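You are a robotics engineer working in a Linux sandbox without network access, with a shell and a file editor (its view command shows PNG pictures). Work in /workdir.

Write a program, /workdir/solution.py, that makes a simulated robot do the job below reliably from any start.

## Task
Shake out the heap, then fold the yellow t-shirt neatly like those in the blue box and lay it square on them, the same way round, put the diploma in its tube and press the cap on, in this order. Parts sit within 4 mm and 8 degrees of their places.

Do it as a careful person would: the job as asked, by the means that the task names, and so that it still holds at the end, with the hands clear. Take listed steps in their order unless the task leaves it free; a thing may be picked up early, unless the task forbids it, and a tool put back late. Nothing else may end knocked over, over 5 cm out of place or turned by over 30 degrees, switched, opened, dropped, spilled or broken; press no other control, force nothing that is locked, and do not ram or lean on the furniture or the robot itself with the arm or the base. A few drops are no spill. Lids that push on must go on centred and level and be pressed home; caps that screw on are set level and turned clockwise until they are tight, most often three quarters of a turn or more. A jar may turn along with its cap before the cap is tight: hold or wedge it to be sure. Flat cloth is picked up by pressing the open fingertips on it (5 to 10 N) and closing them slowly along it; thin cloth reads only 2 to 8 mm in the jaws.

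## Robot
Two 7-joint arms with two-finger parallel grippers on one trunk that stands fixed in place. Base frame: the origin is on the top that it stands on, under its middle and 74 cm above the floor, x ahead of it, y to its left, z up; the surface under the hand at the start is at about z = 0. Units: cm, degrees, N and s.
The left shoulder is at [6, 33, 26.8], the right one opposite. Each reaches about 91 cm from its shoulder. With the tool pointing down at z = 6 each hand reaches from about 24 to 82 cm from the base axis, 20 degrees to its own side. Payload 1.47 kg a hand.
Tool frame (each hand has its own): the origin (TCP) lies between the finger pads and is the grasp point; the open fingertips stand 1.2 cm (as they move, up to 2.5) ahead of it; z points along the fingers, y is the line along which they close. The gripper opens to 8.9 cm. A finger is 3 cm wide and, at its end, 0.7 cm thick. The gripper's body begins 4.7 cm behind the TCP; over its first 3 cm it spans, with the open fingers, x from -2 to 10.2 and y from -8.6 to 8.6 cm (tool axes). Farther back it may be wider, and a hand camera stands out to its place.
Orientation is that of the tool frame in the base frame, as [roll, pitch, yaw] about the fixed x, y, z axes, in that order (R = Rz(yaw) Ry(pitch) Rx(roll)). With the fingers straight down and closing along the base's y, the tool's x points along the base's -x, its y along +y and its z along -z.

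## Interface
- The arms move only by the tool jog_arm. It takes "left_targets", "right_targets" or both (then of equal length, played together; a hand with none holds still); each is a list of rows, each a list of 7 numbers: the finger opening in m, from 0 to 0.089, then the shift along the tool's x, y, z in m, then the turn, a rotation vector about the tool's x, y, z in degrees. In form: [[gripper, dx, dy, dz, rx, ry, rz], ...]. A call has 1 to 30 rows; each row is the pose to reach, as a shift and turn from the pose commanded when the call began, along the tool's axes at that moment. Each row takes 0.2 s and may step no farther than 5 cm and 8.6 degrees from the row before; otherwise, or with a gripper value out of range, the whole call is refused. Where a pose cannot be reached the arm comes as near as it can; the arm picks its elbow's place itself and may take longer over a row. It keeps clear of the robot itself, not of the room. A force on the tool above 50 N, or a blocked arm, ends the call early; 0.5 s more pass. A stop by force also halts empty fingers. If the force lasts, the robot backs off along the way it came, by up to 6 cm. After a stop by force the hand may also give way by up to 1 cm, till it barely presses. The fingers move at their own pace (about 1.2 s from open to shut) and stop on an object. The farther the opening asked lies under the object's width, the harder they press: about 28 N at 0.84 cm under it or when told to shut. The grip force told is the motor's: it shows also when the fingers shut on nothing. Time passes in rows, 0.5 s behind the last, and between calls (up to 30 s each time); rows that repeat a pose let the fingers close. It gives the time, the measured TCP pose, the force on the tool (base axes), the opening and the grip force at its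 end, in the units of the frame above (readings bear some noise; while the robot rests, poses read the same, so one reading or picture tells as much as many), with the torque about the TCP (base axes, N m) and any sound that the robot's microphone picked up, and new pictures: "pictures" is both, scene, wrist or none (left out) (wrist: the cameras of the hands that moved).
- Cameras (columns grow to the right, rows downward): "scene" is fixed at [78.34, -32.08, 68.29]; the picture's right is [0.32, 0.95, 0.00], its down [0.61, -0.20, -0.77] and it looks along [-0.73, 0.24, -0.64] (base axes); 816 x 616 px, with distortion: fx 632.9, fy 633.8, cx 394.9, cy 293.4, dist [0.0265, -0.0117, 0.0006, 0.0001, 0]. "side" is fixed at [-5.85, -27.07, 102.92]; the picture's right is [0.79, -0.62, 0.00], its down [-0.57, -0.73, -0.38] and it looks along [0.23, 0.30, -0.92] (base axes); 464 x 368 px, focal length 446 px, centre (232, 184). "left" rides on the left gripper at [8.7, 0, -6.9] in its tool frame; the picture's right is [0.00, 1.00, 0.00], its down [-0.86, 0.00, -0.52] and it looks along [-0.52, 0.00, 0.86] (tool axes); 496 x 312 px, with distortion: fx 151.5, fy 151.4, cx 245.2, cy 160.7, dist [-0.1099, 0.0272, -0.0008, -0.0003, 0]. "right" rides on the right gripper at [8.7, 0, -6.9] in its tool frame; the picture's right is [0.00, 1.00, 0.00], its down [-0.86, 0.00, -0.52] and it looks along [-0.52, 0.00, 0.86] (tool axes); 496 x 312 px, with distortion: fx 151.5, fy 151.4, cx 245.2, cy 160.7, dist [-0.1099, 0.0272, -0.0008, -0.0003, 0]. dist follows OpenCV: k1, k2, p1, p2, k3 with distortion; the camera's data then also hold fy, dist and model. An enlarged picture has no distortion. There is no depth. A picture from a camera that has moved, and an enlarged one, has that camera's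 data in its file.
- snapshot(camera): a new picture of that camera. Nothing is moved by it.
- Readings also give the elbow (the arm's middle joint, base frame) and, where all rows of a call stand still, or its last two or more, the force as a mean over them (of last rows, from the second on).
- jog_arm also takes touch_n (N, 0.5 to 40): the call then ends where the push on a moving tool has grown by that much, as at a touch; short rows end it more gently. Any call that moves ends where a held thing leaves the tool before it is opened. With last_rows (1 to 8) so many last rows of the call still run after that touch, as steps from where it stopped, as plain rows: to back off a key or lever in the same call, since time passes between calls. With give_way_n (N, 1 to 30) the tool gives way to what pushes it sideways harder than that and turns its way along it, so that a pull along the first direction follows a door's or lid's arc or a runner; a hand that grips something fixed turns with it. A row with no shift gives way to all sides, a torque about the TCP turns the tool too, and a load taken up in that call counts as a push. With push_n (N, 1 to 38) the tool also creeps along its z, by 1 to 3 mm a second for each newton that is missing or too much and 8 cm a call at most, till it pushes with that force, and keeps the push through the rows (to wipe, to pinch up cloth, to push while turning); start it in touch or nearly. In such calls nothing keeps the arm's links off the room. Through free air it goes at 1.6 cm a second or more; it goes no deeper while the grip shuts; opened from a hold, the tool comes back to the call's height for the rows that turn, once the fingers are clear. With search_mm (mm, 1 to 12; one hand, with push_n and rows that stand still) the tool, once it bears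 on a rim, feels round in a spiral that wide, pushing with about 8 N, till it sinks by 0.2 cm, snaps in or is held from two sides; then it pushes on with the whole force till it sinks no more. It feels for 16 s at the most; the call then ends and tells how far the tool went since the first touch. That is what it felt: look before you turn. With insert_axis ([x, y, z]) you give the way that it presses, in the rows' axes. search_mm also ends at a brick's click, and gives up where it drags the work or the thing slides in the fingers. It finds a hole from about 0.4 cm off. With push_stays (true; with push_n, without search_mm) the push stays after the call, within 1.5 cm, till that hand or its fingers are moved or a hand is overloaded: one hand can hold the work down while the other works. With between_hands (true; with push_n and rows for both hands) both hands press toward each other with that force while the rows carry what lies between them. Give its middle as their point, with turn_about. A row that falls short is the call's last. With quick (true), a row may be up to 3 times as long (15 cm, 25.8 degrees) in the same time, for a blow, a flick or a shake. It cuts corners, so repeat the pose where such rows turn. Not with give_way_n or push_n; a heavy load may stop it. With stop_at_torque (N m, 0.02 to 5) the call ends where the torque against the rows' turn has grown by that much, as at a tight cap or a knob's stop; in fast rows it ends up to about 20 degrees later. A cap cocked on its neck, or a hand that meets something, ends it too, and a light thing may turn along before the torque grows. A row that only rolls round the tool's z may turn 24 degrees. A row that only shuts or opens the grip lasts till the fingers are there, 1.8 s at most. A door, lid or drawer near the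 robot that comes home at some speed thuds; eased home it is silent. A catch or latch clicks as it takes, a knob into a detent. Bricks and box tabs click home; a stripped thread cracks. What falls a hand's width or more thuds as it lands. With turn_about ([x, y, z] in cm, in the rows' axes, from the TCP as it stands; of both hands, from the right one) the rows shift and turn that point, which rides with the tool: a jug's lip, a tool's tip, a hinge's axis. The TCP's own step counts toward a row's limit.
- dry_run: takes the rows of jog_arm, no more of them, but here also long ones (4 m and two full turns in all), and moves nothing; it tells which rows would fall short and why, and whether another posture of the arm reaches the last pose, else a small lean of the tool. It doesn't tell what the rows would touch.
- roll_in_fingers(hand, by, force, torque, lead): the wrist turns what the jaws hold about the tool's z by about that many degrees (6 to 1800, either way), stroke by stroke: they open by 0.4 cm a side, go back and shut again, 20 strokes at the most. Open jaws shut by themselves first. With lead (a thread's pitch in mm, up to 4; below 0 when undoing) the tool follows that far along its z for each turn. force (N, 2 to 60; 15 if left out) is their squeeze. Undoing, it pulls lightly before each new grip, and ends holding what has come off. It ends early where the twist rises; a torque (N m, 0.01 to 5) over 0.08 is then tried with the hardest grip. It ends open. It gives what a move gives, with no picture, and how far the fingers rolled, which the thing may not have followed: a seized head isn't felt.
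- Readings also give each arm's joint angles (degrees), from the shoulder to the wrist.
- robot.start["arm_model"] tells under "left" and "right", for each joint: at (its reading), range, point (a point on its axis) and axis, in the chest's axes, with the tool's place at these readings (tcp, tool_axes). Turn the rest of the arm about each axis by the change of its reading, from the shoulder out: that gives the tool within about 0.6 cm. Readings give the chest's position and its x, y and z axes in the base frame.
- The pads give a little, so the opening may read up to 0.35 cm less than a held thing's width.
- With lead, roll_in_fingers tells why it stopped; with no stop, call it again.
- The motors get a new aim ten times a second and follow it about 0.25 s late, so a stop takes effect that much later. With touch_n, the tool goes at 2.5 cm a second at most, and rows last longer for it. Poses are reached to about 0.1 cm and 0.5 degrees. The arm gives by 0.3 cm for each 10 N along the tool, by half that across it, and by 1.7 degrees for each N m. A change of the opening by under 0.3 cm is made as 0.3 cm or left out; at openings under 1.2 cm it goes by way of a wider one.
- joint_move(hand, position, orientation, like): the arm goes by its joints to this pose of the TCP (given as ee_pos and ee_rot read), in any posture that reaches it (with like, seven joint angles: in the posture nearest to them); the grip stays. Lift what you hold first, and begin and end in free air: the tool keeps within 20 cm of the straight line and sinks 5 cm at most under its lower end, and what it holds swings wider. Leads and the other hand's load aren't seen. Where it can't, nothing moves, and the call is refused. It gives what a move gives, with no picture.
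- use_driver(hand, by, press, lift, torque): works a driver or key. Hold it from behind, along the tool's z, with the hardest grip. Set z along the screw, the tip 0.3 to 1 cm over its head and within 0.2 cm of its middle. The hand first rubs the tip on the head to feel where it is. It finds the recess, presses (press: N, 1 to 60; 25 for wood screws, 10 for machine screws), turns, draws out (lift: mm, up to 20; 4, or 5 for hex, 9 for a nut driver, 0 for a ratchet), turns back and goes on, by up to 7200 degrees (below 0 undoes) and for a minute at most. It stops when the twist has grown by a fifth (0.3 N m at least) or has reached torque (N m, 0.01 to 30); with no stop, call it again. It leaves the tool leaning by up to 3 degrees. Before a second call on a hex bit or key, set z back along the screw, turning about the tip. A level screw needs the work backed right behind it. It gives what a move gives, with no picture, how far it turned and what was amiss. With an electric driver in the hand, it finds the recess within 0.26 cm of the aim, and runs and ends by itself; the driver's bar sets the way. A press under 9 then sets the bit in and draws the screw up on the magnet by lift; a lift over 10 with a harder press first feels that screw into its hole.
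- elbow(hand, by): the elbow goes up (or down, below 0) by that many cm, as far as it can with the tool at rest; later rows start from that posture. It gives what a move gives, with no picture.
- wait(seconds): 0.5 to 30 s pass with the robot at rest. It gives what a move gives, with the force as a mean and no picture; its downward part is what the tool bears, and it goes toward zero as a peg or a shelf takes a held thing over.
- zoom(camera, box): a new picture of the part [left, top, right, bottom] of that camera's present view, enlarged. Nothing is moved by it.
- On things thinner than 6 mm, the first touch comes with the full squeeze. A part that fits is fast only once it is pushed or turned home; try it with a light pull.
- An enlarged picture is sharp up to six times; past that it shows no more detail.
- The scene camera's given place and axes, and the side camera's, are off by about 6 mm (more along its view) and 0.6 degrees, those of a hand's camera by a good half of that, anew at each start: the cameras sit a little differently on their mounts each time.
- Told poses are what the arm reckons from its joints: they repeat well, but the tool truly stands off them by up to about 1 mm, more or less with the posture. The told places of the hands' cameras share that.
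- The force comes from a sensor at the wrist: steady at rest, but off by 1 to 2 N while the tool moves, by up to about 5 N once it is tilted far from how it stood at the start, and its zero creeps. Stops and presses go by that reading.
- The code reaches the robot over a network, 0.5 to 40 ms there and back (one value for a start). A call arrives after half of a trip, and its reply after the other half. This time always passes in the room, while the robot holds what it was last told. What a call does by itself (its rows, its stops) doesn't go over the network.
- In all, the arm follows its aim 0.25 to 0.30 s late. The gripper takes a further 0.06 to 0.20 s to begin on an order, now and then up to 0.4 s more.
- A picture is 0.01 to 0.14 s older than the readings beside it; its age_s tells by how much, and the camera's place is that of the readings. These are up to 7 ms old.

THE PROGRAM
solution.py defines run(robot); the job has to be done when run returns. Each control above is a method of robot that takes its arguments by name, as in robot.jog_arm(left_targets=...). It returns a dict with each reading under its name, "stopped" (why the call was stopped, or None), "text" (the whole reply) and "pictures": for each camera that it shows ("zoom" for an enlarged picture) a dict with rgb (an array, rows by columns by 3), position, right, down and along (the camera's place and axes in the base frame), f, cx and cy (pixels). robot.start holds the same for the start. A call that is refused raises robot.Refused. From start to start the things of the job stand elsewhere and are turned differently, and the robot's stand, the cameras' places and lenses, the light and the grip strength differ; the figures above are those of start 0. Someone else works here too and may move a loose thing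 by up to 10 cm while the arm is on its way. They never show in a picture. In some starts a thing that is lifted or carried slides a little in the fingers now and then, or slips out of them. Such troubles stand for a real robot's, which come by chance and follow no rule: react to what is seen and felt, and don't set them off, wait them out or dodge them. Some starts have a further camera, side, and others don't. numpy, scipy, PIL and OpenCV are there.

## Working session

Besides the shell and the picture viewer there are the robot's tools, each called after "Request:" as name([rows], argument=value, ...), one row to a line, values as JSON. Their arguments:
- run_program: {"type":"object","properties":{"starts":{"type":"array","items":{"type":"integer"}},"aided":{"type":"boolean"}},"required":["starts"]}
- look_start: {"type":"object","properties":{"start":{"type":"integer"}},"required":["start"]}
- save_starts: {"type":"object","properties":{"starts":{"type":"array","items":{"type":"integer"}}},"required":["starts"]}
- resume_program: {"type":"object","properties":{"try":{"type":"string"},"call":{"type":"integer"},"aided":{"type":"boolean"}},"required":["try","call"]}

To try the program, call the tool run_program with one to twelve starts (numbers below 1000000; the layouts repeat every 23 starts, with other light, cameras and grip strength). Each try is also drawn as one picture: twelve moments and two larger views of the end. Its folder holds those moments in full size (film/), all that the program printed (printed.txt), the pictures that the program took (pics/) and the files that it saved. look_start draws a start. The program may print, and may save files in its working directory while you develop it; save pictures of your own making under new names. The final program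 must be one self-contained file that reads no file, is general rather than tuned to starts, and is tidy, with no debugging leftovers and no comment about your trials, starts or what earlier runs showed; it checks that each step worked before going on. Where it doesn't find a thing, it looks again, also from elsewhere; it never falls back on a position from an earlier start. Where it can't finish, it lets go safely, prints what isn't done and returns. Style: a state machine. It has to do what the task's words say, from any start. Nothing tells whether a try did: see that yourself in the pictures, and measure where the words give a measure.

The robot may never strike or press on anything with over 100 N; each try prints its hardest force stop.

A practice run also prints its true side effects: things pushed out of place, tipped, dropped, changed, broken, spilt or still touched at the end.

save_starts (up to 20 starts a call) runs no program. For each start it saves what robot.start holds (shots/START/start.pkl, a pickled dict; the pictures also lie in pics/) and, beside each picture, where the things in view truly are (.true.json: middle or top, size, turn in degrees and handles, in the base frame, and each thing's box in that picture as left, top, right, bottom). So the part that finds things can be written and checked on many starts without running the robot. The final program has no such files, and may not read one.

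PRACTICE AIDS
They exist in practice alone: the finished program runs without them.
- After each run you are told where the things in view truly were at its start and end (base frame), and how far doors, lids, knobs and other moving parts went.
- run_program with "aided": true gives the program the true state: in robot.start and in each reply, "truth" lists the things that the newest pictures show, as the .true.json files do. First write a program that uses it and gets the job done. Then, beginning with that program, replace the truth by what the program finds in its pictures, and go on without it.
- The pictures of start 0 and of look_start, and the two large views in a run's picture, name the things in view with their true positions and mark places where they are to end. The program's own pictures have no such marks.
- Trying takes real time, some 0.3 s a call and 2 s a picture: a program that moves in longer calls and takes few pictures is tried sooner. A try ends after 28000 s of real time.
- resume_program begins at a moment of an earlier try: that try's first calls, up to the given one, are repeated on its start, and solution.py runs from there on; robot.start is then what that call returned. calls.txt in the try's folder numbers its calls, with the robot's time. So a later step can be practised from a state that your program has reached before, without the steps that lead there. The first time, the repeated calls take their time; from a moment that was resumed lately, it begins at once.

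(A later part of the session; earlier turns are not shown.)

```bash
cd /workdir && cat src/a_motion.py src/b_hands.py
```

```text
import collections
import itertools
from dataclasses import dataclass, replace

import cv2
import numpy as np
from scipy import ndimage
from scipy.spatial.transform import Rotation

HANDS = ("left", "right")
OPEN = 8.9
FINGERTIP = 2.4
UP = np.array([0.0, 0.0, 1.0])
CAMERA_IN_TOOL = np.array([8.7, 0.0, -6.9])


class Trouble(Exception):
    """A step did not go as planned."""


# ---------------------------------------------------------------- geometry

def heading(degrees):
    a = np.radians(degrees)
    return np.array([np.cos(a), np.sin(a), 0.0])


def azimuth(v):
    return float(np.degrees(np.arctan2(v[1], v[0])))


def wrap(degrees):
    return (degrees + 180.0) % 360.0 - 180.0


def at(p, z):
    return np.array([p[0], p[1], z], float)


def norm(v):
    return float(np.linalg.norm(v))


def turn(axis, degrees):
    return Rotation.from_rotvec(np.radians(degrees) * np.asarray(axis, float)).as_matrix()


def lean(toward, degrees):
    """The rotation that tips an upright hand's body toward a compass direction."""
    return turn(heading(toward + 90.0), degrees)


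def upright(camera_side):
    """Fingers straight down, with the hand's camera toward a compass direction."""
    return turn(UP, camera_side) @ np.diag([1.0, -1.0, -1.0])


def frames(poses):
    """TCP places and tool axes of poses (fingertip x, y, z, camera side, lean x, lean y, opening)."""
    tilt = Rotation.from_rotvec(np.c_[-poses[:, 5], poses[:, 4], np.zeros(len(poses))], degrees=True)
    R = (tilt * Rotation.from_rotvec(np.outer(poses[:, 3], UP), degrees=True)).as_matrix() * [1, -1, -1]
    return poses[:, :3] - FINGERTIP * R[:, :, 2], R


def other(hand):
    return HANDS[hand == "left"]


# ---------------------------------------------------------------- arm model

# Balls that cover the right arm standing straight up: joint, place from the shoulder, radius.
ARM_BALLS = np.array([
    (0, 0, 0, 0, 5.5), (0, 0, 0, -8, 5), (0, 0, 0, -15, 5), (0, 0, 0, -22, 5.3),
    (1, 0, 8, 0, 5.5), (1, 0, 8, 7, 5), (1, 0, 5, 13, 5), (1, 0, 0, 16, 5),
    (2, 0, -1, 22, 5), (2, 5.2, -7, 29.3, 5.2), (3, 5.2, 0.5, 29.3, 5.4),
    (3, 0, 0, 35, 5), (3, -2.5, 0, 41, 4.6), (3, -2.5, 0, 46, 4.6), (4, -2.5, -1, 51, 4.6),
    (4, -2.5, -6, 57, 4), (4, -2.5, -6, 63.5, 4.2), (5, -2.5, 0, 63.5, 4.2),
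    (5, -10.1, 0, 63, 4.8), (5, -10.1, 0, 68, 4.2), (5, -10.1, 0, 73, 4.2)])
# Balls that cover the hand, in tool axes: place, radius, and how each follows the opening.
HAND_BALLS = np.array([
    (0, 2.3, -6.3, 3.6, 0), (0, -2.3, -6.3, 3.6, 0), (0, 1.9, -11, 4.1, 0), (0, -1.9, -11, 4.1, 0),
    (0, 0, -16.5, 5.3, 0), (9.2, 0, -7.8, 2.4, 0), (5.5, 0, -10, 1.8, 0), (-3.6, 0, -10, 2.9, 0),
    (0, 3.8, -4.7, 2.0, 0.33), (0, -3.8, -4.7, 2.0, -0.33), (0, 0.8, -1.5, 1.7, 0.5), (0, -0.8, -1.5, 1.7, -0.5)])
RADII = np.r_[ARM_BALLS[:, 4], HAND_BALLS[:, 3]]
ROOT, WRIST = slice(0, 8), slice(15, None)
# The robot's own camera post.
POST = np.array([(0, 0, 3, 4.8), (3.5, 0, 10.5, 3.2), (-2, 0, 10.5, 3.5), (-7, 0, 11, 4), (-12, 0, 78, 9)]
                + [(2.5 - 0.26 * z, 0, z, 2.6) for z in range(15, 70, 4)], float)
# The arms keep out of these boxes (low corner, high corner) beyond the table's left edge.
KEEP_OUT = np.array([[(-99, 43, -99), (23, 99, 32)], [(-99, 45, -99), (-7.5, 99, 60)],
                     [(-99, 50, -99), (23, 99, 42)]], float)


def jacobian(tcp, points, axes):
    return np.concatenate([np.cross(axes, tcp[:, None] - points) / 30, axes], 2)


class Arm:
    """Kinematics of one arm; every method works on a batch of postures (radians)."""

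    def __init__(self, start, hand):
        model = start["arm_model"][hand]
        origin, axes = np.array(start["chest position"]), np.array(start["chest axes"])
        self.limits = np.radians(model["range"])
        self.points = np.array(model["point"]) @ axes + origin
        self.axes = np.array(model["axis"]) @ axes
        self.axes /= np.linalg.norm(self.axes, axis=1, keepdims=True)
        self.tcp = np.array(model["tcp"]) @ axes + origin
        self.tool = (np.array(model["tool_axes"]) @ axes).T
        self.tcp, self.tool, self.points, self.axes = (v[0] for v in self.forward(-np.radians([model["at"]]))[:4])
        self.base = self.points[0]
        self.mirror = np.sign(self.axes[0, 2])

    def forward(self, q):
        """Tool place and axes, joint points and axes, and each link's turn and shift."""
        K = np.cross(np.eye(3), self.axes[:, None])
        steps = np.eye(3) + np.sin(q)[..., None, None] * K + (1 - np.cos(q))[..., None, None] * (K @ K)
        R, t = np.eye(3)[None], np.zeros((len(q), 3))
        points, turns, shifts = [], [], []
        for i in range(7):
            points.append(R @ self.points[i] + t)
            R = R @ steps[:, i]
            t = points[-1] - R @ self.points[i]
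            turns.append(R)
            shifts.append(t)
        turns = np.stack(turns, 1)
        axes = np.einsum("njab,jb->nja", turns, self.axes)
        return R @ self.tcp + t, R @ self.tool, np.stack(points, 1), axes, turns, np.stack(shifts, 1)

    def follow(self, q, p, R, rounds=2):
        """The postures that jogging from q to the poses ends in, and by how much they miss (cm)."""
        for i in range(rounds + 1):
            tcp, tool, points, axes = self.forward(q)[:4]
            error = np.c_[(p - tcp) / 30, Rotation.from_matrix(R @ tool.transpose(0, 2, 1)).as_rotvec()]
            if i == rounds:
                return q, 30 * np.linalg.norm(error, axis=1)
            J = jacobian(tcp, points, axes)
            dq = (J @ np.linalg.solve(J.transpose(0, 2, 1) @ J + 3e-4 * np.eye(6), error[..., None]))[..., 0]
            dq *= 0.4 / np.maximum(0.4, np.abs(dq).max(1, keepdims=True))
            q = np.clip(q + dq, self.limits[:, 0] + 0.05, self.limits[:, 1] - 0.05)

    def plain(self, p, R):
        """Postures with the elbow up for the poses, and by how much they miss (cm)."""
        wrist = p - 25 * R[:, :, 2] - self.base
        bearing = np.arctan2(wrist[:, 1], wrist[:, 0])
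        side = R[:, :, 0] + R[:, :, 2] * R[:, 2:, 0] / (1.001 - R[:, 2:, 2])
        q = np.tile(np.radians([0.0, 0, 0, 110, 0, 70, 0]), (len(p), 1))
        q[:, 0] = self.mirror * bearing
        q[:, 6] = self.mirror * np.radians(wrap(np.degrees(bearing - np.arctan2(side[:, 1], side[:, 0]))))
        return self.follow(q, p, R, rounds=9)

    def elbow_up(self, q):
        """The postures after their elbows have gone up with the tool at rest, and how far they rose."""
        p, R, before = self.forward(q)[:3]
        for _ in range(8):
            tcp, _, points, axes = self.forward(q)[:4]
            free = np.linalg.svd(jacobian(tcp, points, axes))[0][:, :, -1]
            slope = (np.cross(axes[:, :3], points[:, 3:4] - points[:, :3])[..., 2] * free[:, :3]).sum(1, keepdims=True)
            if np.abs(slope).max() < 2:
                break
            q = self.follow(q + np.sign(slope) * np.clip(0.12 * (np.abs(slope) - 1.5), 0, 0.22) * free, p, R, 1)[0]
        return q, points[:, 3, 2] - before[:, 3, 2]

    def sweep(self, q, first, last, steps, things):
        """Jogs between poses: the end postures and, for each step, the arm's balls and its margins (cm)."""
        balls, margins = [], []
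        stride = np.linalg.norm((last - first) * [4, 4, 4, 0.4, 1.7, 1.7, 0], axis=1) / steps + 3
        for share in np.arange(1, steps + 1) / steps:
            before, (q, miss) = q, self.follow(q, *frames(first + share * (last - first)))
            swing = np.degrees(np.abs(q - before)[:, :4].max(1)) / stride
            balls.append(self.balls(q, last[0, 6]).astype(np.float32))
            margins.append(np.c_[clearance(balls[-1], things), 3.3 - 3 * miss, 4.5 - 2 * swing, self.spare(q) / 6])
        return q, np.stack(balls, 1), np.stack(margins, 1)

    def spare(self, q):
        """How many degrees the postures stay from the joints' limits and from a stretched elbow."""
        margins = np.degrees(np.abs(q[..., None] - self.limits)).min(2)
        margins[:, 3] = np.minimum(np.degrees(q[:, 3]) - 35, margins[:, 3] + 7)
        return margins.min(1)

    def balls(self, q, opening):
        tcp, tool, _, _, turns, shifts = self.forward(q)
        joint = ARM_BALLS[:, 0].astype(int)
        rest = self.base + ARM_BALLS[:, 1:4] * [1, self.mirror, 1]
        hand = HAND_BALLS[:, :3] + np.outer(HAND_BALLS[:, 4], [0, opening, 0])
        return np.concatenate([np.einsum("njab,jb->nja", turns[:, joint], rest) + shifts[:, joint],
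                               np.einsum("nab,jb->nja", tool, hand) + tcp[:, None]], 1)


def gaps(a, ra, b, rb):
    """The least gap between two sets of balls, for each member of the batch."""
    square = (a * a).sum(-1)[..., None] + (b * b).sum(-1)[..., None, :] - 2 * a @ np.swapaxes(b, -1, -2)
    return (np.sqrt(np.maximum(square, 0)) - ra[:, None] - rb).min((-1, -2))


def clearance(balls, things):
    """How far an arm stays from the post, the given things, the keep-out boxes, the table and itself."""
    moving, radii = balls[..., 4:, :], RADII[4:]
    fixed = np.r_[POST, things]
    outside = np.maximum(KEEP_OUT[:, 0] - moving[..., None, :], moving[..., None, :] - KEEP_OUT[:, 1])
    return np.c_[gaps(moving, radii, fixed[:, :3], fixed[:, 3]),
                 (np.linalg.norm(np.maximum(outside, 0), axis=-1).min(-1) - radii).min(-1),
                 (moving[..., :-2, 2] - radii[:-2]).min(-1) + 1.5,
                 gaps(balls[..., WRIST, :], RADII[WRIST], balls[..., ROOT, :], RADII[ROOT])]


# ---------------------------------------------------------------- moving the hands

@dataclass
class Goal:
    """Where the lowest point of the fingertips is to go, and how freely the hand may stand there."""
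    tip: np.ndarray
    opening: float = None
    sides: tuple = ()       # compass directions that the hand's camera side may take
    spin: float = 0.0       # without sides: the turn since the goal before
    play: float = 0.0       # how far the hand may be turned off that
    tilt: tuple = (0, 0)    # the wished lean of the hand's body
    give: float = 36.0      # how far the lean may differ from that
    level: float = 0.0      # how much it matters that both fingertips are equally high
    poise: float = 0.8      # how much it matters that the elbow is up
    drift: float = 0.0      # how far the hands of this leg may shift together
    steady: bool = False    # the hand keeps the turn and lean that it has

    def poses(self, turns, opening):
        """The poses for camera sides and leans, and how much the fingertips' slant counts against each."""
        poses = np.c_[np.tile(self.tip, (len(turns), 1)), turns, np.full(len(turns), opening)]
        R = frames(poses)[1]
        poses[:, 2] += np.abs(R[:, 2, :2]) @ [1.5, opening / 2 + 0.6]
        return poses, 10 * self.level * R[:, 2, 1]


@dataclass
class Waypoint:
    pose: np.ndarray
    side: float
    elbow_first: bool = False


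@dataclass
class Branch:
    """One hand's way so far in a search."""
    q: np.ndarray
    way: list
    cost: float = 0.0
    room: float = 99.0
    balls: np.ndarray = None


DEBUG_PLAN = __import__('os').environ.get('DP')  # DEV
# The gap between the right arm's foot and the camera post, by which that hand gets behind the robot.
GATE = np.array([4.0, -14.0, 33.0])
# Where both arms have the most room.
MIDDLE = np.array([27.0, 0.0, 28.0])
LEANS = np.array([(0, 0)] + [r * heading(a)[:2] for r in (0.45, 1.0) for a in range(0, 360, 45)])


def pair(middle, direction, half, **freedom):
    """A leg for both hands, the left one in a direction from their middle."""
    return {h: Goal(middle + s * half * heading(direction), **freedom) for h, s in zip(HANDS, (1, -1))}


def row_count(changes, shift, angle):
    """How many rows some changes of pose take, at so many cm and degrees a row."""
    return 1 + int(max(max((norm(d[:3]) + 0.045 * norm(d[4:6])) / shift, (abs(d[3]) + norm(d[4:6])) / angle) for d in changes))


def crowding(room):
    return 2 * np.maximum(0, 3 - room) ** 2 + 60 * np.maximum(0, 1 - room)


class Hands:
    """Plans and plays the motions of both hands and keeps the newest readings."""

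    def __init__(self, robot):
        self.robot = robot
        self.last = robot.start
        self.arms = {hand: Arm(robot.start, hand) for hand in HANDS}
        self.opening = {hand: min(OPEN, self.width(hand)) for hand in HANDS}
        self.side = dict.fromkeys(HANDS, 0.0)
        self.things = np.zeros((0, 4))
        self.trail = []

    def width(self, hand):
        return self.last[hand + "_width"]

    def joints(self, hand):
        return np.radians(self.last[hand + "_joint angles"])

    def frame(self, hand):
        return (np.array(self.last[hand + "_ee_pos"], float),
                Rotation.from_euler("xyz", self.last[hand + "_ee_rot"], degrees=True).as_matrix())

    def pose(self, hand):
        p, R = self.frame(hand)
        toward, angle = azimuth(-R[:, 2]), np.degrees(np.arctan2(norm(R[:2, 2]), -R[2, 2]))
        side = self.side[hand] + wrap(azimuth(lean(toward, -angle) @ R[:, 0]) - self.side[hand])
        return np.r_[p + FINGERTIP * R[:, 2], side, angle * heading(toward)[:2], self.opening[hand]]

    def tip(self, hand):
        return self.pose(hand)[:3]

    def choices(self, hand, branch, goal):
        """The poses that meet a goal, with the camera side that each stands for and its cost."""
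        arm, before = self.arms[hand], branch.way[-1].pose
        twist = -arm.mirror * np.degrees(branch.q[6]) - wrap(azimuth(goal.tip - arm.base) - azimuth(before[:3] - arm.base))
        sides = [before[3] + wrap(twist + side - before[3]) - twist for side in goal.sides] or [branch.way[-1].side + goal.spin]
        opening = before[6] if goal.opening is None else goal.opening
        found = []
        for side, off in itertools.product(sides, (0, -0.5, 0.5, -1, 1) if goal.play else (0,)):
            yaw = side + off * goal.play
            for share in (LEANS if goal.give else LEANS[:1]) @ turn(UP, yaw)[:2, :2].T:
                found.append((yaw, *(goal.tilt[:2] + goal.give * share), side, 3 * off ** 2 + 4 * share @ share))
        found = np.array([(*before[3:6], branch.way[-1].side, 0)] if goal.steady else found)
        poses, slant = goal.poses(found[:, :3], opening)
        return poses, found[:, 3], found[:, 4] + (((poses - before)[:, 3:6] / [130, 45, 45]) ** 2).sum(1) + slant ** 2

    def extend(self, hand, branches, goal, steps):
        """For each branch, its best few continuations to the goal, with the elbow as it is or raised first."""
        arm = self.arms[hand]
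        if goal is None:
            return [[replace(b, way=b.way + b.way[-1:], balls=arm.balls(b.q[None], b.way[-1].pose[6]))] for b in branches]
        batches = []
        for i, (branch, raised, sag) in enumerate(zip(branches, *arm.elbow_up(np.array([b.q for b in branches])))):
            poses, sides, cost = self.choices(hand, branch, goal)
            for lift, q, extra in [(False, branch.q, goal.poise * sag), (True, raised, 2.0)][:1 + (goal.poise * sag > 1.2)]:
< truncated 12 characters >    batches.append((poses, sides, cost + extra,
                                *(np.repeat([v], len(poses), 0) for v in (i, lift, q, branch.way[-1].pose))))
        poses, sides, cost, parent, lift, q, first = map(np.concatenate, zip(*batches))
        q, balls, margins = arm.sweep(q, first, poses, steps, self.things)
        room = margins.min((1, 2))
        cost = cost + crowding(room)
        grown = []
        for i, b in enumerate(branches):
            best = [k for side in np.unique(sides[parent == i])
                    for k in sorted(np.flatnonzero((parent == i) & (sides == side)), key=cost.__getitem__)[:14]]
            grown.append([Branch(q[k], b.way + [Waypoint(poses[k], sides[k], lift[k])], b.cost + cost[k],
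                                 min(b.room, room[k]), balls[k]) for k in best])
        return grown

    def search(self, legs, least):
        """Rough waypoints through the legs ({hand: Goal} each), or None if all leave less than the least room."""
        beam = [(0.0, 99.0, *(Branch(self.joints(h), [Waypoint(self.pose(h), self.pose(h)[3])]) for h in HANDS))]
        for leg in legs:
            far = max(max(norm(leg[h].tip - b.way[-1].pose[:3]), abs(leg[h].spin) / 5, 30 * bool(leg[h].sides))
                      for h, b in zip(HANDS, beam[0][2:]) if h in leg)
            steps, grown = int(np.clip(far / 4 + 1, 3, 12)), []
            for i, hand in enumerate(HANDS):
                distinct = {id(state[2 + i]): state[2 + i] for state in beam}
                grown.append(dict(zip(distinct, self.extend(hand, list(distinct.values()), leg.get(hand), steps))))
            kinds = {}
            for shared, room, left, right in beam:
                lefts, rights = grown[0][id(left)], grown[1][id(right)]
                a, b = (np.array([branch.balls for branch in group], np.float32) for group in (lefts, rights))
                apart = gaps(a[:, None], RADII, b[None], RADII).min(-1)
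                for (i, j), cost in np.ndenumerate(shared + crowding(apart)):
                    state = cost, min(room, apart[i, j], lefts[i].room, rights[j].room), lefts[i], rights[j]
                    if state[1] > least:
                        kinds.setdefault(tuple(round(b.way[-1].side) for b in state[2:]), []).append(state)
            beam = [state for states in kinds.values()
                    for state in sorted(states, key=self.total)[:max(1, 6 // len(kinds))]]
            beam = sorted(beam, key=self.total)[:8]
            if not beam:
                if DEBUG_PLAN: print('      dead', {h: np.round(g.tip, 1).tolist() for h, g in leg.items()})  # DEV
                return None
            if DEBUG_PLAN: print('      leg', *[(np.round(b.way[-1].pose).astype(int).tolist(), np.degrees(b.q).round().astype(int).tolist(), round(float(b.room),1), why(self.arms[h], b.q, b.way[-1].pose[6], self.things)) for h, b in zip(HANDS, beam[0][2:]) if h in leg], round(beam[0][1],1))  # DEV
        return [{h: b.way[i + 1] for h, b in zip(HANDS, beam[0][2:]) if h in leg} for i, leg in enumerate(legs)]

    def rehearse(self, legs, way, changes):
        """Tries a batch of changes (per leg: a shift, then turn and lean of each hand): poses, shortfalls and room."""
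        count = len(changes)
        q = {h: np.tile(self.joints(h), (count, 1)) for h in HANDS}
        now = {h: self.pose(h) for h in HANDS}
        balls = {h: self.arms[h].balls(q[h], now[h][6])[:, None] for h in HANDS}
        planned, poses, margins, costs = dict(now), [], [], []
        for leg, points, change in zip(legs, way, changes.reshape(count, -1, 3, 3).swapaxes(0, 1)):
            balls = {h: b[:, -1:] for h, b in balls.items()}
            steps = row_count([point.pose - planned[h] for h, point in points.items()], 4, 14) + 1
            planned.update((h, point.pose) for h, point in points.items())
            for h, point in points.items():
                goal, first = leg[h], now[h]
                freedom = np.array([goal.play, goal.give, goal.give]) + 1e-9
                turns = point.pose[3:6] + freedom * change[:, 1 + HANDS.index(h)]
                now[h], slant = goal.poses(np.broadcast_to(first[..., 3:6], turns.shape) if goal.steady else turns, point.pose[6])
                now[h][:, :3] += goal.drift * change[:, 0] * [1, 1, 0.4]
                q[h] = self.arms[h].elbow_up(q[h])[0] if point.elbow_first else q[h]
                q[h], balls[h], margin = self.arms[h].sweep(q[h], first, now[h], steps, self.things)
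                used = np.c_[change[:, 0], (now[h][:, 3:6] - [point.side, *goal.tilt[:2]]) / np.maximum(freedom, 1)]
                margins.append(margin.reshape(count, -1))
                costs += [used * (1 + 0.5 * used ** 4), 0.5 * slant[:, None]]
            margins.append(gaps(balls["left"], RADII, balls["right"], RADII))
            poses.append({h: now[h] for h in points})
        margins = np.hstack(margins)
        return poses, np.hstack([np.maximum(0, 2.8 - margins) + 2 * np.maximum(0, 1.8 - margins), *costs]), margins.min(1)

    def ease(self, legs, way):
        """Works a tight way loose within its goals' freedom: the new waypoints and their room."""
        change = np.zeros(9 * len(legs))
        unit = np.eye(len(change))
        (poses, _, room), best = self.rehearse(legs, way, change[None]), 0
        for _ in range(8):
            if room[best] > 2:
                break
            errors = self.rehearse(legs, way, np.r_[[change], change + 0.03 * unit])[1]
            slopes = (errors[1:] - errors[0]) / 0.03
            steps = [np.linalg.solve(slopes @ slopes.T + damping * unit, slopes @ errors[0]) for damping in 4.0 ** np.arange(7)]
            poses, after, room = self.rehearse(legs, way, change - steps)
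            best = np.linalg.norm(after, axis=1).argmin()
            change = change - steps[best]
            if DEBUG_PLAN: print('      ease', norm(after[best]), room[best])  # DEV
            if norm(after[best]) > 0.96 * norm(errors[0]):
                break
        return [{h: replace(point, pose=new[h][best]) for h, point in points.items()} for points, new in zip(way, poses)], room[best]

    def plan(self, routes):
        """Waypoints for the first of the routes (lists of legs) that has ample room, or else the roomiest."""
        best, room = None, 0.4
        for tried, legs in enumerate(routes):
            way = self.search(legs, room - 4)
            way, found = self.ease(legs, way) if way else (None, 0)
            if found > room:
                best, room = way, found
            if room > max(0.8, 1.7 - 0.2 * tried):
                break
        self.info = f"<{tried} {room:.1f}>"  # DEV
        if best is None:
            print("   refused", [{h[0]: np.round(g.tip).tolist() for h, g in leg.items()} for leg in legs[:4]])  # DEV
            raise Trouble("no clear way for the arms")
        return best

    def ways_out(self, leg, inward):
        """The legs that take low hands up and a share of the way inward, and through the gate as a leg needs it."""
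        tips = {h: self.tip(h) for h in HANDS}
        if tips["left"][0] < -6 and tips["left"][1] < 6:
            legs = [{"left": Goal(np.array([tips["left"][0], GATE[1] - 4, 19]), play=40, tilt=(60, 0), give=22),
                     "right": Goal(at(tips["right"] + [-3, 3, 0], 24), play=20)},
                    {"left": Goal(GATE + [6, 0, -7], play=30, tilt=(50, 0), give=22)}]
        else:
            rise = {h: Goal(at(tip + inward * (tip[0] > -6) * (MIDDLE - tip), 13), play=20, drift=3,
                            tilt=0.5 * self.pose(h)[4:6] + 8 * heading(azimuth(tip - self.arms[h].base))[:2])
                    for h, tip in tips.items() if tip[2] < 9.5}
            legs = [rise] if rise else []
        if "right" in leg and (tips["right"][0] < -6) != (leg["right"].tip[0] < -6):
            legs.append({"right": Goal(GATE, sides=(100,), play=30)})
        return legs, {**tips, **{h: goal.tip for leg in legs for h, goal in leg.items()}}

    def routes_to(self, leg, count=10):
        """Routes through free air to a leg: up and straight there at first, then by ever wider detours."""
        start, tips = self.ways_out(leg, 0.2)
        yield [*start, leg]
        if len(leg) == 2:
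            yield from ([*start, *self.circling(tips, leg, early), leg] for early in (False, True))
        dice = np.random.default_rng(0)
        for width, inward in zip(np.linspace(6, 18, count - 1), itertools.cycle((0.2, 0, 0.4))):
            (start, tips), via = self.ways_out(leg, inward), {}
            for h, goal in leg.items():
                away = heading(azimuth(tips[h] - tips[other(h)]) + dice.uniform(-80, 80))
                place = tips[h] + dice.uniform(0, 1) * (goal.tip - tips[h]) + dice.uniform(0.3, 1) * width * away
                via[h] = Goal(at(place, max(place[2], 21)), sides=goal.sides if dice.random() < 0.5 else (), play=60, drift=6)
            yield [*start, via, leg]

    @staticmethod
    def circling(tips, leg, turn_early):
        """Legs on which the hands go round each other, well apart, to above a leg's goals."""
        ends = np.array([[tips[h] for h in HANDS], [leg[h].tip for h in HANDS]])
        first, last = (wrap(azimuth(left - right) - 90) + 90 for left, right in ends)
        legs = []
        for share in np.linspace(0.15, 0.85, 2 + int(abs(last - first) / 70)):
            middle = 0.6 * np.average(ends.mean(1), 0, [1 - share, share]) + 0.4 * MIDDLE
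            legs.append(pair(at(middle, max(middle[2], 24)), first + share * (last - first), 14, play=50, drift=8))
        for hand, goal in legs[0 if turn_early else -1].items():
            goal.sides = leg[hand].sides
        return legs

    @staticmethod
    def total(state):
        return state[0] + state[2].cost + state[3].cost

    def move(self, *legs, pace=4.5, **options):
        """Goes through waypoints and checks that the hands arrive; tells whether a touch ended it."""
        for way, tolerance in ((legs, 1.2), (legs[-1:], 2.0)):
            if self.follow(way, pace, **options):
                return True
            if all(norm(self.tip(h) - point.pose[:3]) < tolerance for h, point in legs[-1].items()):
                return False
        raise Trouble("a hand fell short of its goal")

    def follow(self, legs, pace, **options):
        """Jogs through waypoints, no faster than pace (cm a row)."""
        now = {hand: self.pose(hand) for hand in HANDS if any(hand in leg for leg in legs)}
        tracks = {hand: [] for hand in now}
        for leg in legs:
            for hand in (hand for hand in leg if leg[hand].elbow_first):
                if self.play(tracks, **options):
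                    return True
                tracks = {hand: [] for hand in now}
                self.last = self.robot.elbow(hand=hand, by=30)
                self.note([hand])  # DEV
            steps = {hand: (leg[hand].pose if hand in leg else pose) - pose for hand, pose in now.items()}
            rows = row_count(steps.values(), pace, 8.3)
            for hand, step in steps.items():
                tracks[hand] += [now[hand] + step * np.r_[[row / rows] * 6, 1] for row in range(1, rows + 1)]
                now[hand] = tracks[hand][-1]
        return self.play(tracks, **options)

    def go(self, *legs, **options):
        return self.move(*self.plan([legs]), **options)

    def play(self, tracks, **options):
        """Jogs through one pose a row; tells whether an asked-for touch ended it."""
        length = max(map(len, tracks.values()), default=0)
        most = 20 if length and any(np.ptp(np.array(track)[:, 3]) > 140 for track in tracks.values()) else 30
        for first in range(0, length, most):
            targets = {}
            for hand, track in tracks.items():
                poses = np.array(track[first:first + most])
                (p, R), (places, turns) = self.frame(hand), frames(poses)
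                targets[hand + "_targets"] = np.c_[np.clip(poses[:, 6] / 100, 0, 0.089), (places - p) @ R / 100,
                                                   Rotation.from_matrix(R.T @ turns).as_rotvec(degrees=True)].tolist()
                self.side[hand], self.opening[hand] = poses[-1, [3, 6]]
            self.last = self.robot.jog_arm(**targets, pictures="none", **options)
            rows = [{h: track[i] for h, track in tracks.items()} for i in range(first, min(length, first + most))]
            behind = [sum(norm(pose[:3] - self.tip(h)) for h, pose in row.items()) for row in rows]
            self.trail += rows[:np.argmin(behind) + 1]
            self.note({h: t[first:first + most][-1] for h, t in tracks.items()})  # DEV
            if self.last["stopped"]:
                if "as was asked" in self.last["stopped"] or "search_mm" in options:
                    return True
                raise Trouble(self.last["stopped"])
        return False

    def grip(self, hands, opening, after=0):
        """Sets the fingers with the hands at rest."""
        self.play({h: [np.r_[self.pose(h)[:6], opening]] * (1 + after) for h in hands})

    def rest(self):
        self.last = self.robot.wait(seconds=0.5)

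    def put_back(self):
        """Takes whatever is held back along the way that it came."""
        if self.trail and any(self.width(h) > self.opening[h] + 0.15 for h in HANDS):
            self.follow([{h: Waypoint(np.r_[pose[:6], self.opening[h]], 0) for h, pose in row.items()}
                         for row in self.trail[::2][::-1]], 3)

    def open_up(self):
        """Opens the fingers and lifts low hands straight up."""
        self.play({h: [np.r_[self.pose(h)[:6], min(OPEN, self.width(h) + 2.5)]] for h in HANDS})
        low = {h: Waypoint(self.pose(h) + np.r_[5 * UP, 0, 0, 0, 0], 0) for h in HANDS if self.tip(h)[2] < 20}
        self.follow([low] if low else [], 2)

    def limber_up(self, left_place):
        """Takes both hands by their joints to free air in front, ending with the elbows up."""
        for hand, poses in (("left", [(*left_place, -30), (40, 14, 36, -60), (42, 24, 36, 0)]),
                            ("right", [(30, -20, 32, 30), (34, -30, 36, 90), (38, -26, 38, -60)])):
            if self.tip(hand)[2] > 20:
                any(self.repose(hand, np.r_[pose, 0, 0, OPEN]) for pose in poses)

    def repose(self, hand, pose):
        """Goes by the joints to a pose, ending with the elbow up; tells whether the arm found a way."""
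        p, R = frames(pose[None])
        try:
            self.last = self.robot.joint_move(
                hand=hand, position=p[0].tolist(), like=np.degrees(self.arms[hand].plain(p, R)[0][0]).tolist(),
                orientation=Rotation.from_matrix(R[0]).as_euler("xyz", degrees=True).tolist())
        except self.robot.Refused:
            return False
        self.note([hand])  # DEV
        if self.last["stopped"]:
            raise Trouble(self.last["stopped"])
        return True
```

```bash
cd /workdir && cat src/c_see.py src/c_shirt.py src/dev.py src/dev2.py mk.sh sm.py res.py; head -c 400 src/ids.py
```

```text
# ---------------------------------------------------------------- pictures

def project(picture, points):
    """The pixels at which a picture shows points of the base frame."""
    x, y, z = ((points - picture["position"]) @ picture[axis] for axis in ("right", "down", "along"))
    x, y = x / np.maximum(z, 0.1), y / np.maximum(z, 0.1)
    k1, k2, p1, p2, k3 = np.zeros(5) if picture.get("dist") is None else picture["dist"]
    r = x * x + y * y
    gain = 1 + r * (k1 + r * (k2 + r * k3))
    x, y = x * gain + 2 * p1 * x * y + p2 * (r + 2 * x * x), y * gain + p1 * (r + 2 * y * y) + 2 * p2 * x * y
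    return np.stack([x * picture["f"] + picture["cx"], y * picture.get("fy", picture["f"]) + picture["cy"]], -1)


def table_colour(picture):
    """The colour of the table top, which fills most of a picture from above."""
    rgb = cv2.blur(picture["rgb"], (5, 5))[::4, ::4].reshape(-1, 3).astype(float)
    grey = rgb[rgb.min(1) > 0.65 * rgb.max(1)]
    return np.median(grey[grey.sum(1) > np.percentile(grey.sum(1), 35)], axis=0)


class Chart:
    """A picture redrawn as a map of a level plane, with the table's colour as white."""

    def __init__(self, picture, white, middle, reach, scale=5):
        self.camera, self.scale, self.z = np.array(picture["position"], float), scale, middle[2]
        self.origin = np.array(middle[:2]) - reach
        self.grid = self.place(np.moveaxis(np.indices((int(2 * reach * scale) + 1,) * 2), 0, -1))
        pixels = project(picture, self.grid).astype(np.float32)
        self.rgb = cv2.remap(cv2.GaussianBlur((picture["rgb"] / white).astype(np.float32), (0, 0), 0.8),
                             pixels, None, cv2.INTER_LINEAR, borderMode=cv2.BORDER_REPLICATE)
        self.seen = ((pixels >= 0) & (pixels < picture["rgb"].shape[1::-1])).all(-1)
        r, g, b = np.moveaxis(self.rgb + 0.01, -1, 0)
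        warm = self.seen & (g > 0.66 * r) & (r > 0.14)
        self.yellow = warm & (g < r) & (b / g < 0.9 * g / r - 0.14)
        self.brown = warm & (g < 0.85 * r) & (b < 0.76 * g) & ~self.yellow
        self.red = self.seen & (g < 0.62 * r) & (b > 0.6 * g) & (b < 0.75 * r) & (r > 0.25)
        self.blue = self.seen & (r < 0.7 * b) & (g < 0.9 * b) & (b > 0.1)
        self.green = self.seen & (g > 1.08 * r) & (g > 1.18 * b) & (g > 0.2)

    def place(self, index):
        xy = np.asarray(index) / self.scale + self.origin
        return np.concatenate([xy, np.full(xy.shape[:-1] + (1,), self.z)], -1)

    def index(self, points):
        return (np.asarray(points)[..., :2] - self.origin) * self.scale

    def sample(self, field, points):
        index = np.moveaxis(self.index(np.atleast_2d(points)), -1, 0)
        return ndimage.map_coordinates(field.astype(np.float32, copy=False), index, order=1, mode="nearest")

    def raised(self, points, z):
        """Where what is drawn at the points truly is, if it lies at height z."""
        return self.camera + (points - self.camera) * (self.camera[2] - z) / (self.camera[2] - points[..., 2:])

    def area(self, mask):
        return mask.sum() / self.scale ** 2

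    def morph(self, mask, operation, size):
        kernel = cv2.getStructuringElement(cv2.MORPH_ELLIPSE, (int(size * self.scale) | 1,) * 2)
        return cv2.morphologyEx(mask.astype(np.uint8), operation, kernel) > 0

    def blobs(self, mask, least):
        """The connected parts of a mask that cover at least so many square cm, largest first."""
        labels, _ = ndimage.label(mask)
        sizes = np.bincount(labels.ravel())[1:] / self.scale ** 2
        return [labels == i + 1 for i in np.argsort(-sizes) if sizes[i] >= least]

    def outside(self, mask):
        """For each cell, how far it lies outside the mask (below zero inside)."""
        inner, outer = (cv2.distanceTransform(m.astype(np.uint8), cv2.DIST_L2, 5) for m in (mask, ~mask))
        return (outer - inner + mask - 0.5) / self.scale

    def outline(self, mask):
        contours, _ = cv2.findContours(mask.astype(np.uint8), cv2.RETR_EXTERNAL, cv2.CHAIN_APPROX_NONE)
        return self.place(max(contours, key=len)[:, 0, ::-1])

    def cloth(self):
        """The yellow garments in view, largest first."""
        mask = ndimage.binary_fill_holes(self.morph(self.morph(self.yellow, cv2.MORPH_OPEN, 0.6), cv2.MORPH_CLOSE, 1.0))
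        return self.blobs(self.morph(mask, cv2.MORPH_OPEN, 1.0), 60)

    def rims(self, radius):
        """Centres of round edges of about a radius, clearest first; the side away from the camera counts most."""
        logs = cv2.GaussianBlur(np.log(self.rgb + 0.25), (0, 0), 0.04 * self.scale)
        gx, gy = (np.gradient(logs, axis=axis) for axis in (0, 1))
        strength = np.sqrt((gx * gx + gy * gy).sum(-1))
        weight = self.seen / (strength + 1e-6) / (strength + 0.08)
        cos, sin = weight * (gx * gx - gy * gy).sum(-1), weight * 2 * (gx * gy).sum(-1)
        span = int(1.3 * radius * self.scale)
        x, y = np.mgrid[-span:span + 1, -span:span + 1] / self.scale
        bearing = np.arctan2(y, x)
        far = 0.3 + (np.cos(bearing - np.radians(azimuth(self.grid.mean((0, 1)) - self.camera))) > -0.1)
        scores = []
        for size in radius * np.array([0.96, 1, 1.04]):
            ring = far * np.exp(-((np.hypot(x, y) - size) * self.scale) ** 2)
            ring = ring / ring.sum() * np.exp(2j * bearing)
            scores.append(cv2.filter2D(cos, -1, ring.real) + cv2.filter2D(sin, -1, ring.imag))
        score = np.max(scores, axis=0)
        peaks = np.argwhere((score > 0.28) & (score == ndimage.maximum_filter(score, span)))
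        return self.place(peaks[np.argsort(-score[tuple(peaks.T)])])

    def near(self, point, radius):
        return np.hypot(*np.moveaxis(self.grid[..., :2] - point[:2], -1, 0)) < radius


# ---------------------------------------------------------------- the round things

@dataclass(frozen=True)
class Round:
    name: str
    top: float
    rim: float
    width: float
    squeeze: float = 0.0


TUBE = Round("tube", 16.3, 1.87, 4.2)
DIPLOMA = Round("diploma", 15.4, 1.27, 2.7, 0.8)
CAP = Round("cap", 2.5, 2.15, 4.4, 1.0)
SOCKET_TOP = 4.6
# How far the top of a cap that is home stands above the tube's mouth.
CAP_RISE = 0.85


def find_round(chart, thing):
    """The centre of the thing's top in a chart of that height, or None."""
    for centre in chart.rims(thing.rim)[:12]:
        inside = chart.near(centre, 0.7 * thing.rim)
        colour = np.median(chart.rgb[inside], axis=0)
        if thing is TUBE:
            fits = colour[0] < 0.45 and 1.5 < chart.area(chart.blue & chart.near(centre, 7)) < 40
        elif thing is DIPLOMA:
            rim = np.percentile(chart.rgb[chart.near(centre, 1.1 * thing.rim) & ~inside], 75, axis=0)
            fits = rim.min() > max(0.45, 0.62 * rim.max()) and 0.6 * colour.max() < colour.min() < 0.75 * rim.min()
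        else:
            fits = chart.yellow[inside].mean() > 0.8 and chart.area(chart.yellow & chart.near(centre, 4)) < 27
        if fits:
            return centre
    return None


# ---------------------------------------------------------------- the shirt

# The shirt lying flat: half its width, its length, and how far its star lies below the collar's tips.
HALF_WIDTH, LENGTH, STAR_DROP = 15.9, 42.3, 14.4
# Its top edge: distances from the middle, and how far the edge lies below the collar's tips there.
NECKLINE = ([0, 3.3, 5.1, 6.3, 11], [1.3, 1.0, 0, 1.0, 2.9])
# The line of print above the star is wider than this, the one below it narrower.
CAPTION_WIDTH = 10.2


@dataclass
class Frame:
    """A place on the table with a direction: up points from a shirt's hem to its collar."""
    origin: np.ndarray
    angle: float

    @property
    def up(self):
        return heading(self.angle)

    @property
    def across(self):
        return heading(self.angle - 90)

    def __call__(self, across, up, z=0.0):
        return at(self.origin, z) + np.multiply.outer(across, self.across) + np.multiply.outer(up, self.up)

    def local(self, points):
        return (points - self.origin) @ self.across, (points - self.origin) @ self.up

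    def turned(self, degrees):
        return Frame(self.origin, wrap(self.angle + degrees))


@dataclass
class Grip:
    """A spot for the fingertips, and the compass direction along which they close."""
    spot: np.ndarray
    outward: float
    opening: float = 4.0
    tilt: tuple = (0, 0)
    askew: float = 0.0
    play: float = 15.0


class Garment:
    """The silhouette of a shirt in a chart."""

    def __init__(self, chart, mask):
        self.chart, self.mask = chart, mask
        self.cells, self.edge = chart.grid[mask], chart.outline(mask)
        stars = chart.blobs(chart.red & mask, 3)
        self.star = chart.grid[stars[0]].mean(0) if stars else None
        self.lies_open = chart.area(mask) > 1.4 * HALF_WIDTH * LENGTH

    def reach(self, frame, across):
        """How far it reaches up a frame, within a finger's width of a line."""
        a, up = frame.local(self.edge)
        return np.median([up[np.abs(a - across - off) < 0.2].max(initial=-99) for off in (-1, 0, 1)])

    def sides(self, frame, up):
        """How far it reaches to the right and to the left of a frame's line."""
        return np.array([self.reach(frame.turned(-90 * s), -s * up) for s in (1, -1)])

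    def collar(self, angle):
        """The middle between the collar's tips, where the top edge is most like the neckline."""
        frame, spots = Frame(self.star, angle), np.arange(-6.5, 6.6, 0.25)
        across, up = frame.local(self.edge)
        fits = []
        for middle in np.arange(-4, 4.1, 0.25):
            top = np.where(np.abs(across - middle - spots[:, None]) < 0.2, up, 0).max(1) + np.interp(np.abs(spots), *NECKLINE)
            line = np.polyfit(spots, top, 1)
            fits.append((np.std(top - np.polyval(line, spots)) + 0.015 * middle ** 2, middle, line[1]))
        return frame(*min(fits)[1:])

    def spine(self, angle):
        """For a shirt lying at full length, print up: its middle line from the collar, and its length."""
        if self.star is None:
            return None, 0
        rough = Frame(self.collar(angle), angle)
        length = self.reach(rough.turned(180), 0)
        right, left = self.sides(rough, 6 - length)
        middle = HALF_WIDTH - left if 22 < right + left < 27.5 else (right - left) / 2
        spine = Frame(rough.origin, azimuth(rough.origin - rough(middle, 6 - length)))
        aside, up = spine.local(self.star)
        if abs(length - LENGTH + 0.5) > 3.5 or abs(aside) > 2.2 or abs(up + STAR_DROP) > 3 or abs(wrap(spine.angle - angle)) > 15:
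            return None, 0
        return spine, length

    def box(self, angle):
        """The middle and direction (the one nearest to angle) of a folded shirt, and its width and length."""
        step = (np.roll(self.edge, 4 * self.chart.scale, axis=0) - self.edge)[:, :2] @ [1, 1j]
        square = np.degrees(np.angle((step ** 4).sum())) / 4
        for _ in range(3):
            off = (np.degrees(np.angle(step)) - square + 45) % 90 - 45
            square += np.average(off, weights=np.exp(-(off / 12) ** 2))
        frame = Frame(np.zeros(3), angle + (square - angle + 45) % 90 - 45)
        across, up = frame.local(self.cells)
        sides, ends = np.percentile(across, [5, 95]), np.percentile(up, [0.3, 99.7])
        return Frame(frame(sides.mean(), ends.mean()), frame.angle), np.array([np.ptp(sides) / 0.9, np.ptp(ends) + 0.4])

    def end(self, toward):
        """The side facing a direction: a frame on it pointing outward, half its width, and how unlike the hem it is."""
        left, right = (self.edge[(self.edge @ heading(toward + s * 35)).argmax()] for s in (1, -1))
        frame, half = Frame(at(left + right, 0) / 2, azimuth(left - right) - 90), norm(left - right) / 2
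        bow = [self.reach(frame, across) for across in (-9, -3, 3, 9)]
        flanks = np.ravel([self.sides(frame, -depth) for depth in (3, 5, 7)]) - HALF_WIDTH + 0.5
        return frame, half, np.minimum(np.abs(np.r_[bow, flanks]), 4).mean()

    def end_grips(self, toward):
        """Grips just inside the two corners of the side facing a direction."""
        frame, half, _ = self.end(toward)
        return [Grip(frame(across, self.reach(frame, across) - 1.1), frame.angle, 3.4) for across in (1.8 - half, half - 1.8)]

    def chest_grips(self, angle):
        """Pairs of grips under the arms of a shirt lying open, the widest first."""
        frame = Frame(self.cells.mean(0), angle)
        up = self.reach(frame, 0) - STAR_DROP + 1
        return [[Grip(frame(s * half, up), angle) for s in (-1, 1)] for half in (14, -14, 12, -12)]

    def far_grips(self, tried):
        """Pairs of grips at the pointed ends of a crumpled shirt, the farthest apart first, but for a pair tried."""
        chart, edge = self.chart, self.edge
        blunt = chart.sample(cv2.GaussianBlur(self.mask.astype(np.float32), (0, 0), 1.8 * chart.scale), edge)
        grips = {}
        for i in np.flatnonzero(blunt == ndimage.minimum_filter1d(blunt, 4 * chart.scale, mode="wrap")):
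            outward = azimuth(edge[i] - chart.grid[self.mask & chart.near(edge[i], 3.5)].mean(0))
            grips[i] = Grip(at(edge[i] - 2.2 * heading(outward), 0), outward)
        pairs = sorted(itertools.combinations(grips, 2), key=lambda p: 20 * blunt[list(p)].sum() - norm(edge[p[0]] - edge[p[1]]))
        stale = {i for i in grips if any(norm((edge[i] - place)[:2]) < 11 for place in tried)}
        return [[grips[a], grips[b]] for a, b in pairs if not {a, b} <= stale]


def hanging_chart(picture, left, right):
    """A chart of the upright plane through two fingertips, with x along them and y up."""
    along = heading(azimuth(left - right))
    axes = np.array([along, UP, np.cross(along, UP)])
    view = {**picture, **{name: axes @ picture[name] for name in ("right", "down", "along")},
            "position": axes @ (picture["position"] - (left + right) / 2)}
    return Chart(view, table_colour(picture), np.array([0, -8.0, 0]), 18, 4)


def lettering_width(chart):
    """The width of the line of print near the top of a hanging shirt, or 0."""
    x, y = chart.grid[..., 0], chart.grid[..., 1]
    cloth = chart.morph(chart.morph(chart.yellow, cv2.MORPH_CLOSE, 3.5), cv2.MORPH_ERODE, 1.0)
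    cloth &= (np.abs(x) < 13) & (np.abs(y + 5) < 5)
    if not cloth.any():
        return 0
    blueness = chart.rgb[..., 2] / (chart.rgb[..., 0] + 0.01)
    ink = cloth & (blueness > np.median(blueness[cloth]) + 0.3)
    lines = chart.blobs(chart.morph(ink, cv2.MORPH_DILATE, 1.5), 8)
    return np.ptp(x[lines[0] & ink]) if lines else 0

import time,traceback
_T0=time.time()
_MODEL={'arm_model': {'left': {'at': [34.95, 1.85, 11.2, 85.61, -0.34, 92.53, -133.79], 'range': [[-175.0, 175.0], [-116.0, 118.0], [-175.0, 175.0], [-3.0, 181.0], [-175.0, 175.0], [-95.0, 178.0], [-175.0, 175.0]], 'point': [[6.0, 33.0, 0.0], [6.0, 33.0, 0.0], [6.78, 32.46, 29.29], [10.41, 28.67, 29.12], [33.92, 4.3, 38.4], [33.92, 4.3, 38.4], [39.19, -1.19, 28.71]], 'axis': [[0.0, 0.0, -1.0], [0.5728, 0.8197, 0.0], [-0.0265, 0.0185, -0.9995], [0.721, 0.6929, -0.0063], [-0.6924, 0.7201, -0.045], [0.7208, 0.6931, -0.0003], [-0.0003, 0.0008, 1.0]], 'slides': [False, False, False, False, False, False, False], 'tcp': [39.2, -1.2, 13.73], 'tool_axes': [[-1.0, -0.0015, -0.0003], [-0.0015, 1.0, -0.0008], [0.0003, -0.0008, -1.0]]}, 'right': {'at': [67.57, -58.76, -34.83, 127.6, -30.16, 103.83, -140.16], 'range': [[-175.0, 175.0], [-116.0, 118.0], [-175.0, 175.0], [-3.0, 181.0], [-175.0, 175.0], [-95.0, 178.0], [-175.0, 175.0]], 'point': [[6.0, -33.0, 0.0], [6.0, -33.0, 0.0], [-3.56, -56.16, 15.2], [0.07, -55.23, 18.88], [26.88, -37.97, 33.6], [26.88, -37.97, 33.6], [32.72, -33.1, 23.9]], 'axis': [[0.0, 0.0, 1.0], [-0.9244, 0.3815, 0.0], [-0.3262, -0.7903, 0.5186], [-0.6458, 0.587, 0.4883], [0.746, 0.6214, 0.2396], [-0.6401, 0.7683, 0.0007], [0.0001, 0.0009, -1.0]], 'slides': [False, False, False, False, False, False, False], 'tcp': [32.72, -33.09, 8.92], 'tool_axes': [[-1.0, 0.0006, -0.0001], [0.0006, 1.0,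 0.0009], [0.0001, 0.0009, -1.0]]}}, 'chest position': [-0.01, 0.08, 26.81], 'chest axes': [[1.0, 0.0001, 0.0], [-0.0001, 1.0, 0.0], [0.0, 0.0, 1.0]]}
def _note(s,hands):
    l=s.last
    def one(h):
        p=s.pose(h)
        return f"{h[0]}:{np.round(p[:3],1).tolist()} {np.round(p[3:6]).astype(int).tolist()} F{l[h+'_force']} w{l[h+'_width']:.2f}".replace(', ',',')+(f' MISS{norm(hands[h][:3]-p[:3]):.1f}' if isinstance(hands,dict) and not l['stopped'] and norm(hands[h][:3]-p[:3])>.7 else '')
    f=[x.name for x in traceback.extract_stack()[:-1] if x.name not in('play','move','go','grip','repose','follow','hover','<genexpr>')][-1]
    print(f"[{l['clock']:.1f}|{time.time()-_T0:.0f}] {f}",*[one(h) for h in hands],getattr(s,'info',''),(l['stopped'] or '').replace('the force on the tool changed by as much as was asked','touch').split(';')[0][:120],l.get('extra',''));s.info=''
Hands.note=_note
_init=Hands.__init__
def _init2(s,robot):
    if 'arm_model' not in robot.start:
        print('resumed',list(robot.start));st=dict(_MODEL);st.update(robot.start if 'left_ee_pos' in robot.start else robot.wait(seconds=.5));robot.start=st
    _init(s,robot)
    for h in HANDS:
        if s.last[h+'_grasp_force']>3 or s.opening[h]<1.2: s.opening[h]=0.0
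Hands.__init__=_init2
def truth(robot,cam):
    r=robot.snapshot(camera=cam)
    for t in r.get('truth',[]):
        if t['name']=='yellow t-shirt': print('   truth',{k:v for k,v in t.items() if k not in('name','box')})
    return r
def why(arm,q,w,things):
    b=arm.balls(q[None],w)[0];m=b[4:];r=RADII[4:];o=np.maximum(KEEP_OUT[:,0]-m[:,None],m[:,None]-KEEP_OUT[:,1])
    k=np.linalg.norm(np.maximum(o,0),axis=-1)-r[:,None]
    d={'post':gaps(m,r,POST[:,:3],POST[:,3]),'things':gaps(m,r,things[:,:3],things[:,3]) if len(things) else 9,'keep%d'%k.min(0).argmin():k.min(),'table':(m[:-2,2]-r[:-2]).min()+1.5,'self':gaps(b[WRIST],RADII[WRIST],b[ROOT],RADII[ROOT]),'lim':arm.spare(q[None])[0]/6}
    return ','.join(f'{n}={v:.1f}' for n,v in d.items() if v<2)
VAR={'bite':[7],'drag':[1.5],'lean':[20],'roll':[20,40,40],'less':[8],'off':[140],'open':[4,5],'push':[7,7,9,9],'wrong':[-1,-1,-1,1,1,1,1,1,1,1,1,1]}
ORDER=list(range(22,34))
_K=[0]
def V(n): return VAR[n][_K[0]%len(VAR[n])]
_N=[0]
def _show(s):
    g=s.shirt;c=g.chart;k=1.5;o=np.ascontiguousarray(cv2.resize(np.clip(c.rgb*170,0,255).astype(np.uint8)*c.seen[...,None],None,fx=k,fy=k))
    px=lambda P:np.round(c.index(P)[...,::-1]*k).astype(np.int32)
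    f,L=g.spine(s.site.angle)
    if f:
        for a in(-SIDE_FOLD,0,SIDE_FOLD): cv2.polylines(o,[px(f(np.array([a,a]),np.array([0,-L])))],False,(0,0,255),1)
        print('   SHOW',np.round([*s.site.local(f.origin),f.angle,L,*f.local(g.star)],1).tolist(),*['%.1f/%.1f'%tuple(g.sides(f,-d)) for d in(7,14,21,28,L-5)])
    o=np.ascontiguousarray(o[::-1,::-1,::-1]);_N[0]+=1
    m=int(7*c.scale*k);cv2.imwrite(f'dbg_{_N[0]:02d}.png',o[m:-m,m:-m])
Job.show=_show
def _spy(s):
    s.robot.snapshot(camera='scene');s.robot.snapshot(camera='right')
Job.spy=_spy
def _keep(job,name): print('STATE',name)
_run=run
def run(robot):
    k=which(robot);_K[0]=ORDER.index(k) if k in ORDER else 11
    print('VAR',k,{n:V(n) for n in VAR})
    snap=robot.snapshot
    def snapshot(camera):
        r=snap(camera=camera)
        for t in r.get('truth',[]):
            if t['name']=='yellow t-shirt' and camera=='right': print('   truth',*[str(t[n]).replace(' ','') for n in('lies_open','top_z','own_corners','neck','corners')])
        return r
    robot.snapshot=snapshot
    try: _run(robot)
    except Exception as e:
        print('EXC',repr(e),[(x.name,x.lineno) for x in traceback.extract_tb(e.__traceback__)][2:]);_print(repr(e)[:150])
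cat src/a_motion.py src/b_hands.py $(ls src/c_*.py 2>/dev/null) src/ids.py src/dev.py $(for f in "$@"; do echo src/$f.py; done) > solution.py; date
# sm.py run [starts]: short story of each try
import sys,glob,re
for d in ([f'runs/{sys.argv[1]}_start{k}' for k in sys.argv[2:]] or sorted(glob.glob(f'runs/{sys.argv[1]}_*'),key=lambda d:int(d.split('start')[1]))):
    out=[]
    for l in open(d+'/log.txt').read().split('\n'):
        w=l.split()
        if not w: continue
        if w[0]=='VAR': out.append(re.sub(r"[' ]",'',l.split(' ',2)[2]))
        elif w[0]=='STATE' and w[1] not in('assess','survey','measure_pile','check_stack'): out.append(w[1].replace('fold_','').replace('_side','').replace('insert_','').replace('_out','').upper())
        elif w[0] in('front','spin','hem','RESULT','EXC','snapped','Not','while','NOTE'): out.append(re.sub(r', ',',',l.strip())[:170])
    print(d.split('start')[1]+':',' | '.join(out))
# res.py run starts... : per start the last debug charts and the last view of the pile in the pile's frame
import sys,glob,os,re,json
from mont import *
from fr import fr
def pilepic(d,first=False,s=10):
    L=open(d+'/log.txt').read();m=re.search(r'   pile (.*)',L)
    if not m: return np.zeros((9,9,3),np.uint8)
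    m=m[1].split();o=np.array([float(m[0]),float(m[1]),0]);a=float(m[2])
    z=[f for f in sorted(glob.glob(d+'/pics/*_zoom.png')) if json.load(open(f[:-4]+'.json'))['position'][0]<-8]
    return fr(loadpic(z[0 if first else -1]),o,a,-16,16,-16,16,s,6)
if __name__=='__main__':
  run=sys.argv[1];ims=[];lab=[];N=int(os.environ.get('N',3));W=int(os.environ.get('W',220))
  for k in sys.argv[2:]:
    d=f'runs/{run}_start{k}';fs=sorted(glob.glob(d+'/dbg*'))
    fs=fs[len(fs)-N:] if N<=len(fs) else fs
    for f in fs: ims.append(cv2.imread(f)[...,::-1]);lab.append(k+' '+f[-6:-4])
    if N<9:
      for _ in range(N-len(fs)): ims.append(np.zeros((9,9,3),np.uint8));lab.append('')
    ims.append(pilepic(d,s=14));lab.append(k)
  save('v/a.png',mont([cv2.resize(i,(W,W),interpolation=cv2.INTER_AREA) for i in ims],1800//W,1,lab))
IDS={(78.3, -32.1): 0, (79.7, -27.4): 1, (128.7, -49.6): 2, (-55.2, -55.2): 3, (92.0, 44.0): 4, (72.3, 17.7): 5, (80.8, -35.8): 6, (75.9, 27.2): 7, (96.3, 46.3): 8, (91.3, -15.3): 9, (-47.8, -64.4): 10, (-53.0, -30.1): 11, (83.8, -27.0): 12, (87.3, 18.8): 13, (-16.3, -57.4): 14, (81.9, -14.4): 15, (74.3, -39.6): 16, (-46.8, -31.3): 17, (-37.7, -47.1): 18, (78.1, 13.7): 19, (-43.8, -35.8): 20, (-59
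```

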